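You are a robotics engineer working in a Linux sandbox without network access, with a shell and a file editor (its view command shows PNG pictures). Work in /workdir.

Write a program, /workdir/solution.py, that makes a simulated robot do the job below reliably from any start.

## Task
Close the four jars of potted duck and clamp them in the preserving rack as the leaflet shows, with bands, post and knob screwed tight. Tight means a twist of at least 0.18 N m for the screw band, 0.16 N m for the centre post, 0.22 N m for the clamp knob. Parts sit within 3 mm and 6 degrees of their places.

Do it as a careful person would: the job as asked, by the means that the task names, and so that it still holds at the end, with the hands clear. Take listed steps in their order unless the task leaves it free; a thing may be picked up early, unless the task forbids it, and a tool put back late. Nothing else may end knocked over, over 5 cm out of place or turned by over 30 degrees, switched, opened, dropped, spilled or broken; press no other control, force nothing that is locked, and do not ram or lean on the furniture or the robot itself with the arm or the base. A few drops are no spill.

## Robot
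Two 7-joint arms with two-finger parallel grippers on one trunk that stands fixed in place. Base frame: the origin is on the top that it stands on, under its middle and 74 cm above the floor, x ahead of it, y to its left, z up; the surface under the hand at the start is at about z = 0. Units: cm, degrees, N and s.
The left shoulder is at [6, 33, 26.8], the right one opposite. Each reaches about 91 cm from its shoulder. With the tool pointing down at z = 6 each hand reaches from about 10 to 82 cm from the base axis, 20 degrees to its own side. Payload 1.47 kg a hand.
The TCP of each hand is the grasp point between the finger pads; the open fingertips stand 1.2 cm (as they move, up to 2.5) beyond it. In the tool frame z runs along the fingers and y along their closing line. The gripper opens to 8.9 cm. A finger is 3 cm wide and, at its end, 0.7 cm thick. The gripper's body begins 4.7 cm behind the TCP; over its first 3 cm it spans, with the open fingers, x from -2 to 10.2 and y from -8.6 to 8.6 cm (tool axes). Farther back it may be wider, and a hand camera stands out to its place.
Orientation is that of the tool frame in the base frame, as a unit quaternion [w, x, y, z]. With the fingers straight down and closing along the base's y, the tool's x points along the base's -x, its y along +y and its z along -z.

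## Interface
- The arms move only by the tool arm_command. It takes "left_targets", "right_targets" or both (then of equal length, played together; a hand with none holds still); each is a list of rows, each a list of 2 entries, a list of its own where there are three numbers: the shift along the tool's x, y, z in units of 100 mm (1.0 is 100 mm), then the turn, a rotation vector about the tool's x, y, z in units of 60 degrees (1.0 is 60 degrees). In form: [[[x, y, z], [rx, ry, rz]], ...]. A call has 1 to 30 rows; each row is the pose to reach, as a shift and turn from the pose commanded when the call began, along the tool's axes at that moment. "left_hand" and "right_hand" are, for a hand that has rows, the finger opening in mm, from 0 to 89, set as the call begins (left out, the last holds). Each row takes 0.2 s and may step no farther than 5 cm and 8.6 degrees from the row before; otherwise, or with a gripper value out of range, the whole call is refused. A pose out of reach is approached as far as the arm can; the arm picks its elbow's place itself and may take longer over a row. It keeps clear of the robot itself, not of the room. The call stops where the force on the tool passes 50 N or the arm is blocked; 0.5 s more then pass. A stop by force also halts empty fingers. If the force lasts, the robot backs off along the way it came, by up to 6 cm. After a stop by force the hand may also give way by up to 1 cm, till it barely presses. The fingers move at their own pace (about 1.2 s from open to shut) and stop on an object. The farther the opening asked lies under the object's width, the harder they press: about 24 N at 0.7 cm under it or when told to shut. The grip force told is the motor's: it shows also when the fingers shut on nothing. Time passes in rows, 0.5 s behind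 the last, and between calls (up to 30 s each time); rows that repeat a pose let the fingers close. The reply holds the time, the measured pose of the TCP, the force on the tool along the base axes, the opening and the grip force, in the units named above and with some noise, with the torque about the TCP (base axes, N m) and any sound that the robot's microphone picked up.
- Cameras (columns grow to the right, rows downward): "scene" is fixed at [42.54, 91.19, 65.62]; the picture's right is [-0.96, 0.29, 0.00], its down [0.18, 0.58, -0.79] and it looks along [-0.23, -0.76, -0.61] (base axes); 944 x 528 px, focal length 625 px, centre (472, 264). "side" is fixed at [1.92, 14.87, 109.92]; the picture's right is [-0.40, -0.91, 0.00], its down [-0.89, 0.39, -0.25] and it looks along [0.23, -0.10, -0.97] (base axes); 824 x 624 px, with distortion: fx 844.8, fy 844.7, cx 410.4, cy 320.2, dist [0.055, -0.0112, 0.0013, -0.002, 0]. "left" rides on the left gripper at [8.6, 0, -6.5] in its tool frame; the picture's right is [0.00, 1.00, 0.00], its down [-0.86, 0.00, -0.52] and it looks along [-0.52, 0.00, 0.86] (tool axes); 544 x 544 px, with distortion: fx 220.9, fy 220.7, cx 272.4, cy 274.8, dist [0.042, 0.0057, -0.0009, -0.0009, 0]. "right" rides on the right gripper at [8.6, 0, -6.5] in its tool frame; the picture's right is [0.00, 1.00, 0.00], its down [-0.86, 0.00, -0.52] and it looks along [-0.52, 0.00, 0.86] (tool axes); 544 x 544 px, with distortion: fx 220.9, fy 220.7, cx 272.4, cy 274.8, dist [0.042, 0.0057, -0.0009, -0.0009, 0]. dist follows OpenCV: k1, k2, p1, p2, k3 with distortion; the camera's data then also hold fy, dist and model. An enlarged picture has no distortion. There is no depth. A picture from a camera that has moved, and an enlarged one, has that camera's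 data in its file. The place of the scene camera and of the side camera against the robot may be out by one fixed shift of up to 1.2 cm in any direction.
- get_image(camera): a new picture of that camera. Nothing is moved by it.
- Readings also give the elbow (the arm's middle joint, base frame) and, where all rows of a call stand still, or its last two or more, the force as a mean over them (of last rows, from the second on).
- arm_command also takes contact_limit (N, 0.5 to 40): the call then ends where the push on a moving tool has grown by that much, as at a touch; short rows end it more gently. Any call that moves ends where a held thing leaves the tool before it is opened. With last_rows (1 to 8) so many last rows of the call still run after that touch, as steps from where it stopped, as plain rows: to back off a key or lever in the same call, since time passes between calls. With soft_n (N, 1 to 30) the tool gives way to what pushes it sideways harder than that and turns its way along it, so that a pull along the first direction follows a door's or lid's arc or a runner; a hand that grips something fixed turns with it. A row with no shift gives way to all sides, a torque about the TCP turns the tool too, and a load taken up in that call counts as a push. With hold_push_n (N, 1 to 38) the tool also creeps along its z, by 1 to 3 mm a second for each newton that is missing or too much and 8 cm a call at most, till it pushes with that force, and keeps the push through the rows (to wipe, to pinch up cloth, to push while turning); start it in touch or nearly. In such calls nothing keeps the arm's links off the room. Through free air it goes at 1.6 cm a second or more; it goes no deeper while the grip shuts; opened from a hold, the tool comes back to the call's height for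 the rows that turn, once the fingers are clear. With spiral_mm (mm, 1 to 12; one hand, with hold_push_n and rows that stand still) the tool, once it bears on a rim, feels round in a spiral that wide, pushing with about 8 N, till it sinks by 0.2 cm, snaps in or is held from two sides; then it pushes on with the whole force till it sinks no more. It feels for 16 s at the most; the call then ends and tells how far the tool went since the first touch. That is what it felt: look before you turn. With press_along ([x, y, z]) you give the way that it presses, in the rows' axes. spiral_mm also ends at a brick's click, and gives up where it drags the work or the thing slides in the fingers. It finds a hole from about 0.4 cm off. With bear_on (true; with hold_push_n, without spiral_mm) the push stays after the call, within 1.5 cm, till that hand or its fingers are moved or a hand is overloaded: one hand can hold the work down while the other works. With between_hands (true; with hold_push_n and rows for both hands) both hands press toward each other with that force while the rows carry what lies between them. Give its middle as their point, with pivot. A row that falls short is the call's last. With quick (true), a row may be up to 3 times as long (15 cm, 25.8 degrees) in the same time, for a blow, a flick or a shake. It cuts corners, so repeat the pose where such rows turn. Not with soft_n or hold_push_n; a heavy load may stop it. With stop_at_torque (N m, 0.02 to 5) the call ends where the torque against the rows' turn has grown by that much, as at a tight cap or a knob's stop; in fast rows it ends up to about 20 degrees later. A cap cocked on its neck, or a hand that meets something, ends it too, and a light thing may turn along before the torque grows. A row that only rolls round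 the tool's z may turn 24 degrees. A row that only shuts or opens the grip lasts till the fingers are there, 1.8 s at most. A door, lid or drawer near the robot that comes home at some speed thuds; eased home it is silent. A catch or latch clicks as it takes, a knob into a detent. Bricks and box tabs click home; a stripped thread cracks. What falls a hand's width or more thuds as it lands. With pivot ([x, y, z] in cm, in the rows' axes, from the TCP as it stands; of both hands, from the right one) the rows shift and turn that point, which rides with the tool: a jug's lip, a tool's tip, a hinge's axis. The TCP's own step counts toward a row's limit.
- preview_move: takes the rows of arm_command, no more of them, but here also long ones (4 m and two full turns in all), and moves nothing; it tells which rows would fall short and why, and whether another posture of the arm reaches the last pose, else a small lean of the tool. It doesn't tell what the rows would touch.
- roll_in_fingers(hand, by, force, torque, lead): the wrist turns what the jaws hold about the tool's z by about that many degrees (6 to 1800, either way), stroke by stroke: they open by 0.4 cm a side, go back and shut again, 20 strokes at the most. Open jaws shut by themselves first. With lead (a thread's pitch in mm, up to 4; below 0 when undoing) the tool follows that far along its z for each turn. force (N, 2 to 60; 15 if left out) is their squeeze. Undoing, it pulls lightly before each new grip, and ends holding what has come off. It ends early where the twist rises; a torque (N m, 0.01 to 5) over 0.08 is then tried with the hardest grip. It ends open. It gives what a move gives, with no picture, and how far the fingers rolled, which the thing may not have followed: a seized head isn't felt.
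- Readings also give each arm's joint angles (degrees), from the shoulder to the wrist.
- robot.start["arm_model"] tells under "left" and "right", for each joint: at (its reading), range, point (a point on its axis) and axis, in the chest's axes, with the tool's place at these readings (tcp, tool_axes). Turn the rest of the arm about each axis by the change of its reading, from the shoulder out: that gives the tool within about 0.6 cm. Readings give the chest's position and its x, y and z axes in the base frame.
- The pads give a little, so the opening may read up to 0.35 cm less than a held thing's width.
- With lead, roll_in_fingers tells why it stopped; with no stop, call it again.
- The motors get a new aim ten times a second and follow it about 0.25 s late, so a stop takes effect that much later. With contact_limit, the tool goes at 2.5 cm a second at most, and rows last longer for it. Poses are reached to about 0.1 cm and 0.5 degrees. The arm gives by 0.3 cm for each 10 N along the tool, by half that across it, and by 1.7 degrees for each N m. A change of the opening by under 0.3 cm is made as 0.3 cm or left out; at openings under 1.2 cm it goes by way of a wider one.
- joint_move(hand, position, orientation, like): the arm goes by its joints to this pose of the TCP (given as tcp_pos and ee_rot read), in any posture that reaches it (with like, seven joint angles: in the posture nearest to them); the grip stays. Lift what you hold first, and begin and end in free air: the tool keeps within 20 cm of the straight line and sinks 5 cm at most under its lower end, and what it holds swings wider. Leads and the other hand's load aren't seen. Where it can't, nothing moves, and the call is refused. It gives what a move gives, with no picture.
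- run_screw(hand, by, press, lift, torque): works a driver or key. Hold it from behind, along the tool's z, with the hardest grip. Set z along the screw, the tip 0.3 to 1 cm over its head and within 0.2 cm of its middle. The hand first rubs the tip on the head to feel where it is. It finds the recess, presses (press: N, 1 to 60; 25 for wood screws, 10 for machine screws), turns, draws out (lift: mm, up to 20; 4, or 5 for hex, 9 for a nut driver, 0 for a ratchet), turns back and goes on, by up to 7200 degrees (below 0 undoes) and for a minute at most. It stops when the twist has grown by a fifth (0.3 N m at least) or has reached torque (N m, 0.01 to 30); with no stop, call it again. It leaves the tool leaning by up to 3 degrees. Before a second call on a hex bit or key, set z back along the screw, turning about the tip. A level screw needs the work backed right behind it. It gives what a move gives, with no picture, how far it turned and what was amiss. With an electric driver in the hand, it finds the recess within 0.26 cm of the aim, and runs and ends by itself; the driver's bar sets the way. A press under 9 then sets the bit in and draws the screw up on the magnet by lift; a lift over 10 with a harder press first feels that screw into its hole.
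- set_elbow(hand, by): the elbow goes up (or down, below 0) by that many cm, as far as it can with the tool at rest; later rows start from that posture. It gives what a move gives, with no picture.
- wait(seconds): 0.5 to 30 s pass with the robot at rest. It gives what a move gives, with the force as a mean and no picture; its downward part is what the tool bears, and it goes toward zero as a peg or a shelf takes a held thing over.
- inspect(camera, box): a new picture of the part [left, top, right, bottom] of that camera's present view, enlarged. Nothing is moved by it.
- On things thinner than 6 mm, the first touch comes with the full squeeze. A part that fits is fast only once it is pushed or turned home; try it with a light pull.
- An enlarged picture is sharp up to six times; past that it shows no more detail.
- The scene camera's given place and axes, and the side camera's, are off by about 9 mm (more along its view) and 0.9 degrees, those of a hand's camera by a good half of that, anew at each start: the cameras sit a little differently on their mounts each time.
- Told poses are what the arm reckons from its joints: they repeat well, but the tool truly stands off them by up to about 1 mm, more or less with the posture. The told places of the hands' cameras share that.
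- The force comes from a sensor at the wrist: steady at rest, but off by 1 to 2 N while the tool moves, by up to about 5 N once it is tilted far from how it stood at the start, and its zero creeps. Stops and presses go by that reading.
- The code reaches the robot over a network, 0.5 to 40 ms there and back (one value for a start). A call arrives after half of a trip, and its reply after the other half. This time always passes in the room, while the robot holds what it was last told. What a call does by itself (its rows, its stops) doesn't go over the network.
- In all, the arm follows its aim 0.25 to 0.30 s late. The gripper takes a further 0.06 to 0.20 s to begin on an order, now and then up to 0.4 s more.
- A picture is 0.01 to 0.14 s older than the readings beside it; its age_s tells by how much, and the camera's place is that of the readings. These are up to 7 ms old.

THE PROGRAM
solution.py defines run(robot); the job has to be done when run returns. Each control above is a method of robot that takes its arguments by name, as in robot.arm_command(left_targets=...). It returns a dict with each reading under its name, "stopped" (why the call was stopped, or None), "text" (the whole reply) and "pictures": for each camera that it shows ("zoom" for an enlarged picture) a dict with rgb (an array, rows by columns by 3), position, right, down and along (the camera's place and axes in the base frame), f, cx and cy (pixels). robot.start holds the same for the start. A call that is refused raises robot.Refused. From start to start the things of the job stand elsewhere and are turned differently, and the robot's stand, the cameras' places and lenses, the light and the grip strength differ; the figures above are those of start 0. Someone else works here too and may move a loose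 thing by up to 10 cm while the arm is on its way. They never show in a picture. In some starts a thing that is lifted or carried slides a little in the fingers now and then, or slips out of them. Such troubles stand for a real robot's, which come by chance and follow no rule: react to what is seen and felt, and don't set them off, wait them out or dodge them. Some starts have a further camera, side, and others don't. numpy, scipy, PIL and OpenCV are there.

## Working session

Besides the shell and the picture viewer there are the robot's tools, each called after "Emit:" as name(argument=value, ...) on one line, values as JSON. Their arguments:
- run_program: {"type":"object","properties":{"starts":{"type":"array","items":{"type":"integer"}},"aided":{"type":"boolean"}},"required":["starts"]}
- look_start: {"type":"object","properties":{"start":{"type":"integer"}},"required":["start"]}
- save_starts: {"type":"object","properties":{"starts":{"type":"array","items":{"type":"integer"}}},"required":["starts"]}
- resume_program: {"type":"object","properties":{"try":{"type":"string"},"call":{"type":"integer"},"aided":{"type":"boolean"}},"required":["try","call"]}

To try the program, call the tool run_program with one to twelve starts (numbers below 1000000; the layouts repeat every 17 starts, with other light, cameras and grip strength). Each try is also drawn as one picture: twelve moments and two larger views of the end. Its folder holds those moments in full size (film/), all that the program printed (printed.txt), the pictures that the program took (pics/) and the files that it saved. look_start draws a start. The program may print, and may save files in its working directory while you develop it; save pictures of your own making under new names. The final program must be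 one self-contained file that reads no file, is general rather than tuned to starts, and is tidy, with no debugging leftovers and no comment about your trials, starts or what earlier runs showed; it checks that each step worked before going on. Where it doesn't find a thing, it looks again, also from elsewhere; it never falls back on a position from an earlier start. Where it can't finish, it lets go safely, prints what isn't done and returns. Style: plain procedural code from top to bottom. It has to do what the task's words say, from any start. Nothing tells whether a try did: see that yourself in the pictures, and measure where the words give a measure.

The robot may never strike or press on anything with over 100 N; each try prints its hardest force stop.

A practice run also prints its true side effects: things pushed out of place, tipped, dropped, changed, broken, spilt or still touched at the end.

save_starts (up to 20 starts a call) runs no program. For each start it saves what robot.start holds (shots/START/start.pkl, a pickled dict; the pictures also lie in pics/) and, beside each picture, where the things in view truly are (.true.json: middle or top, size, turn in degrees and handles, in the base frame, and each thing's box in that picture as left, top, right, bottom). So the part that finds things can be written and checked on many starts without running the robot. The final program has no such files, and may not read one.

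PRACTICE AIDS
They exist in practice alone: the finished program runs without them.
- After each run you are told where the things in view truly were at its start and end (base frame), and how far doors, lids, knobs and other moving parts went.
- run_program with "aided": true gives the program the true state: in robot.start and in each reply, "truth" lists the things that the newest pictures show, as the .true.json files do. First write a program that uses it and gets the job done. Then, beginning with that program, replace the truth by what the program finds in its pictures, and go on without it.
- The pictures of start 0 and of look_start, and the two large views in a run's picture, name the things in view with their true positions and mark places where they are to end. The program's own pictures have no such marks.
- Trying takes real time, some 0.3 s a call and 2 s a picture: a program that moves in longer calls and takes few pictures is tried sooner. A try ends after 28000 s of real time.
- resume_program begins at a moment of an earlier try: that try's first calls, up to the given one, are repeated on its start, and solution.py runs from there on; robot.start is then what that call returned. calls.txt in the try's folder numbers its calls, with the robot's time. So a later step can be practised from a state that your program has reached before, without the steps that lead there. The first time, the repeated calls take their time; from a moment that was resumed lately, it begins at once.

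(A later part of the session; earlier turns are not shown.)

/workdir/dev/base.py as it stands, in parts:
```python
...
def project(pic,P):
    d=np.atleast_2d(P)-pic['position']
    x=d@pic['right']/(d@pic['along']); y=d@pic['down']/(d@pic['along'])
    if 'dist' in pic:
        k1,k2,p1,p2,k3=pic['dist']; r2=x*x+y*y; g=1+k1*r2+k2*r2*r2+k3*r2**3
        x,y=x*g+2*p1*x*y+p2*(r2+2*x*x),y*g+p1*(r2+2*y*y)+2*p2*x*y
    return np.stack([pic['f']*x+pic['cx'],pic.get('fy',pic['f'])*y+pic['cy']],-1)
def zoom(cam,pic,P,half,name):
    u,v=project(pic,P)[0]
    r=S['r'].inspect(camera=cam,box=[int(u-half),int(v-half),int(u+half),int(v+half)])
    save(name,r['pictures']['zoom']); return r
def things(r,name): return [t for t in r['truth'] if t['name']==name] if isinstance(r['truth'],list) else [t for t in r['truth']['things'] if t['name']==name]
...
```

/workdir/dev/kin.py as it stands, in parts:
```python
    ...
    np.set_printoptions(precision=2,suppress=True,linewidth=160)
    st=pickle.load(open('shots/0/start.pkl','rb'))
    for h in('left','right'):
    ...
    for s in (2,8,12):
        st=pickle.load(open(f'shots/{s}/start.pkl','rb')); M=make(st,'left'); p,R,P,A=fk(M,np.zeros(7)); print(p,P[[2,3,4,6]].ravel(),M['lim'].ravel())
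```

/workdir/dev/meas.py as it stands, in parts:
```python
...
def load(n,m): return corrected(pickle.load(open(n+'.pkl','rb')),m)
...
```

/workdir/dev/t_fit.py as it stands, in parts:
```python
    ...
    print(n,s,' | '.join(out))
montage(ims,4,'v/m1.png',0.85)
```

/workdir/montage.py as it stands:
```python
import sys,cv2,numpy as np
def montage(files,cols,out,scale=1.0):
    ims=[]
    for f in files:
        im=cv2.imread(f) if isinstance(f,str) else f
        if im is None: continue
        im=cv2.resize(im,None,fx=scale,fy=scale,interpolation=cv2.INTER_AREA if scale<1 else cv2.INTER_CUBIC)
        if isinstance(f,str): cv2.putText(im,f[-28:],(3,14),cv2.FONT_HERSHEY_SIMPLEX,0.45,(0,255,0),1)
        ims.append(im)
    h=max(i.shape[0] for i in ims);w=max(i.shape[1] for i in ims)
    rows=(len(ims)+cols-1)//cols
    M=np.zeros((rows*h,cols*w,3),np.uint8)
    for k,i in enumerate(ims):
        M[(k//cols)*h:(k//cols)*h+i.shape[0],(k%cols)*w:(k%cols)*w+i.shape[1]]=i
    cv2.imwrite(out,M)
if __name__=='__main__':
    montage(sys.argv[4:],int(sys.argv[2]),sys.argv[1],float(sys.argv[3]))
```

```bash
cd /workdir && cat > /tmp/a.py <<'EOF'
import sys,pickle; sys.path[:0]=['dev','.']
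import numpy as np,cv2
from montage import montage
import base
def ray(p,u):
    if 'dist' in p:
        K=np.array([[p['f'],0,p['cx']],[0,p['fy'],p['cy']],[0,0,1]]); x=cv2.undistortPoints(np.array([[u]],float),K,np.array(p['dist']))[0,0]
    else: x=(np.array(u)-[p['cx'],p['cy']])/p['f']
    d=p['right']*x[0]+p['down']*x[1]+p['along']; return p['position'],d/np.linalg.norm(d)
def tri(*r):
    A=sum(np.eye(3)-np.outer(d,d) for o,d in r); b=sum((np.eye(3)-np.outer(d,d))@o for o,d in r); return np.linalg.solve(A,b).round(1)
P=pickle.load(open('shots/0/start.pkl','rb'))['pictures']
print(tri(ray(P['left'],(183.3,264.4)),ray(P['right'],(353.3,238.9))))
print(tri(ray(P['left'],(407.8,257.8)),ray(P['scene'],(312,460))))
print(tri(ray(P['left'],(142,472)),ray(P['scene'],(141,142))))
ims=[]
for s in range(17):
    P=pickle.load(open(f'shots/{s}/start.pkl','rb'))['pictures']['left']
    g=np.stack(np.meshgrid(np.arange(70,25,-.2),np.arange(75,-35,-.2),0,indexing='ij'),-1)[:,:,0]
    uv=base.project(P,g.reshape(-1,3)).reshape(g.shape[:2]+(2,)).astype(np.float32)
    im=cv2.remap(P['rgb'][:,:,::-1].copy(),uv[...,0],uv[...,1],1)
    for x in (50,60): cv2.line(im,(0,(70-x)*5),(550,(70-x)*5),(0,255,0),1)
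    for y in (40,20,0): cv2.line(im,((75-y)*5,0),((75-y)*5,225),(0,255,0),1)
    cv2.putText(im,str(s),(5,20),0,.7,(0,255,255),2); ims.append(im)
montage(ims,3,'v/m1.png')
EOF
python /tmp/a.py
```

```text
[48.2 -2.   1.2]
[47.8 41.3 -0.7]
[64.6 -1.5 25.3]
```

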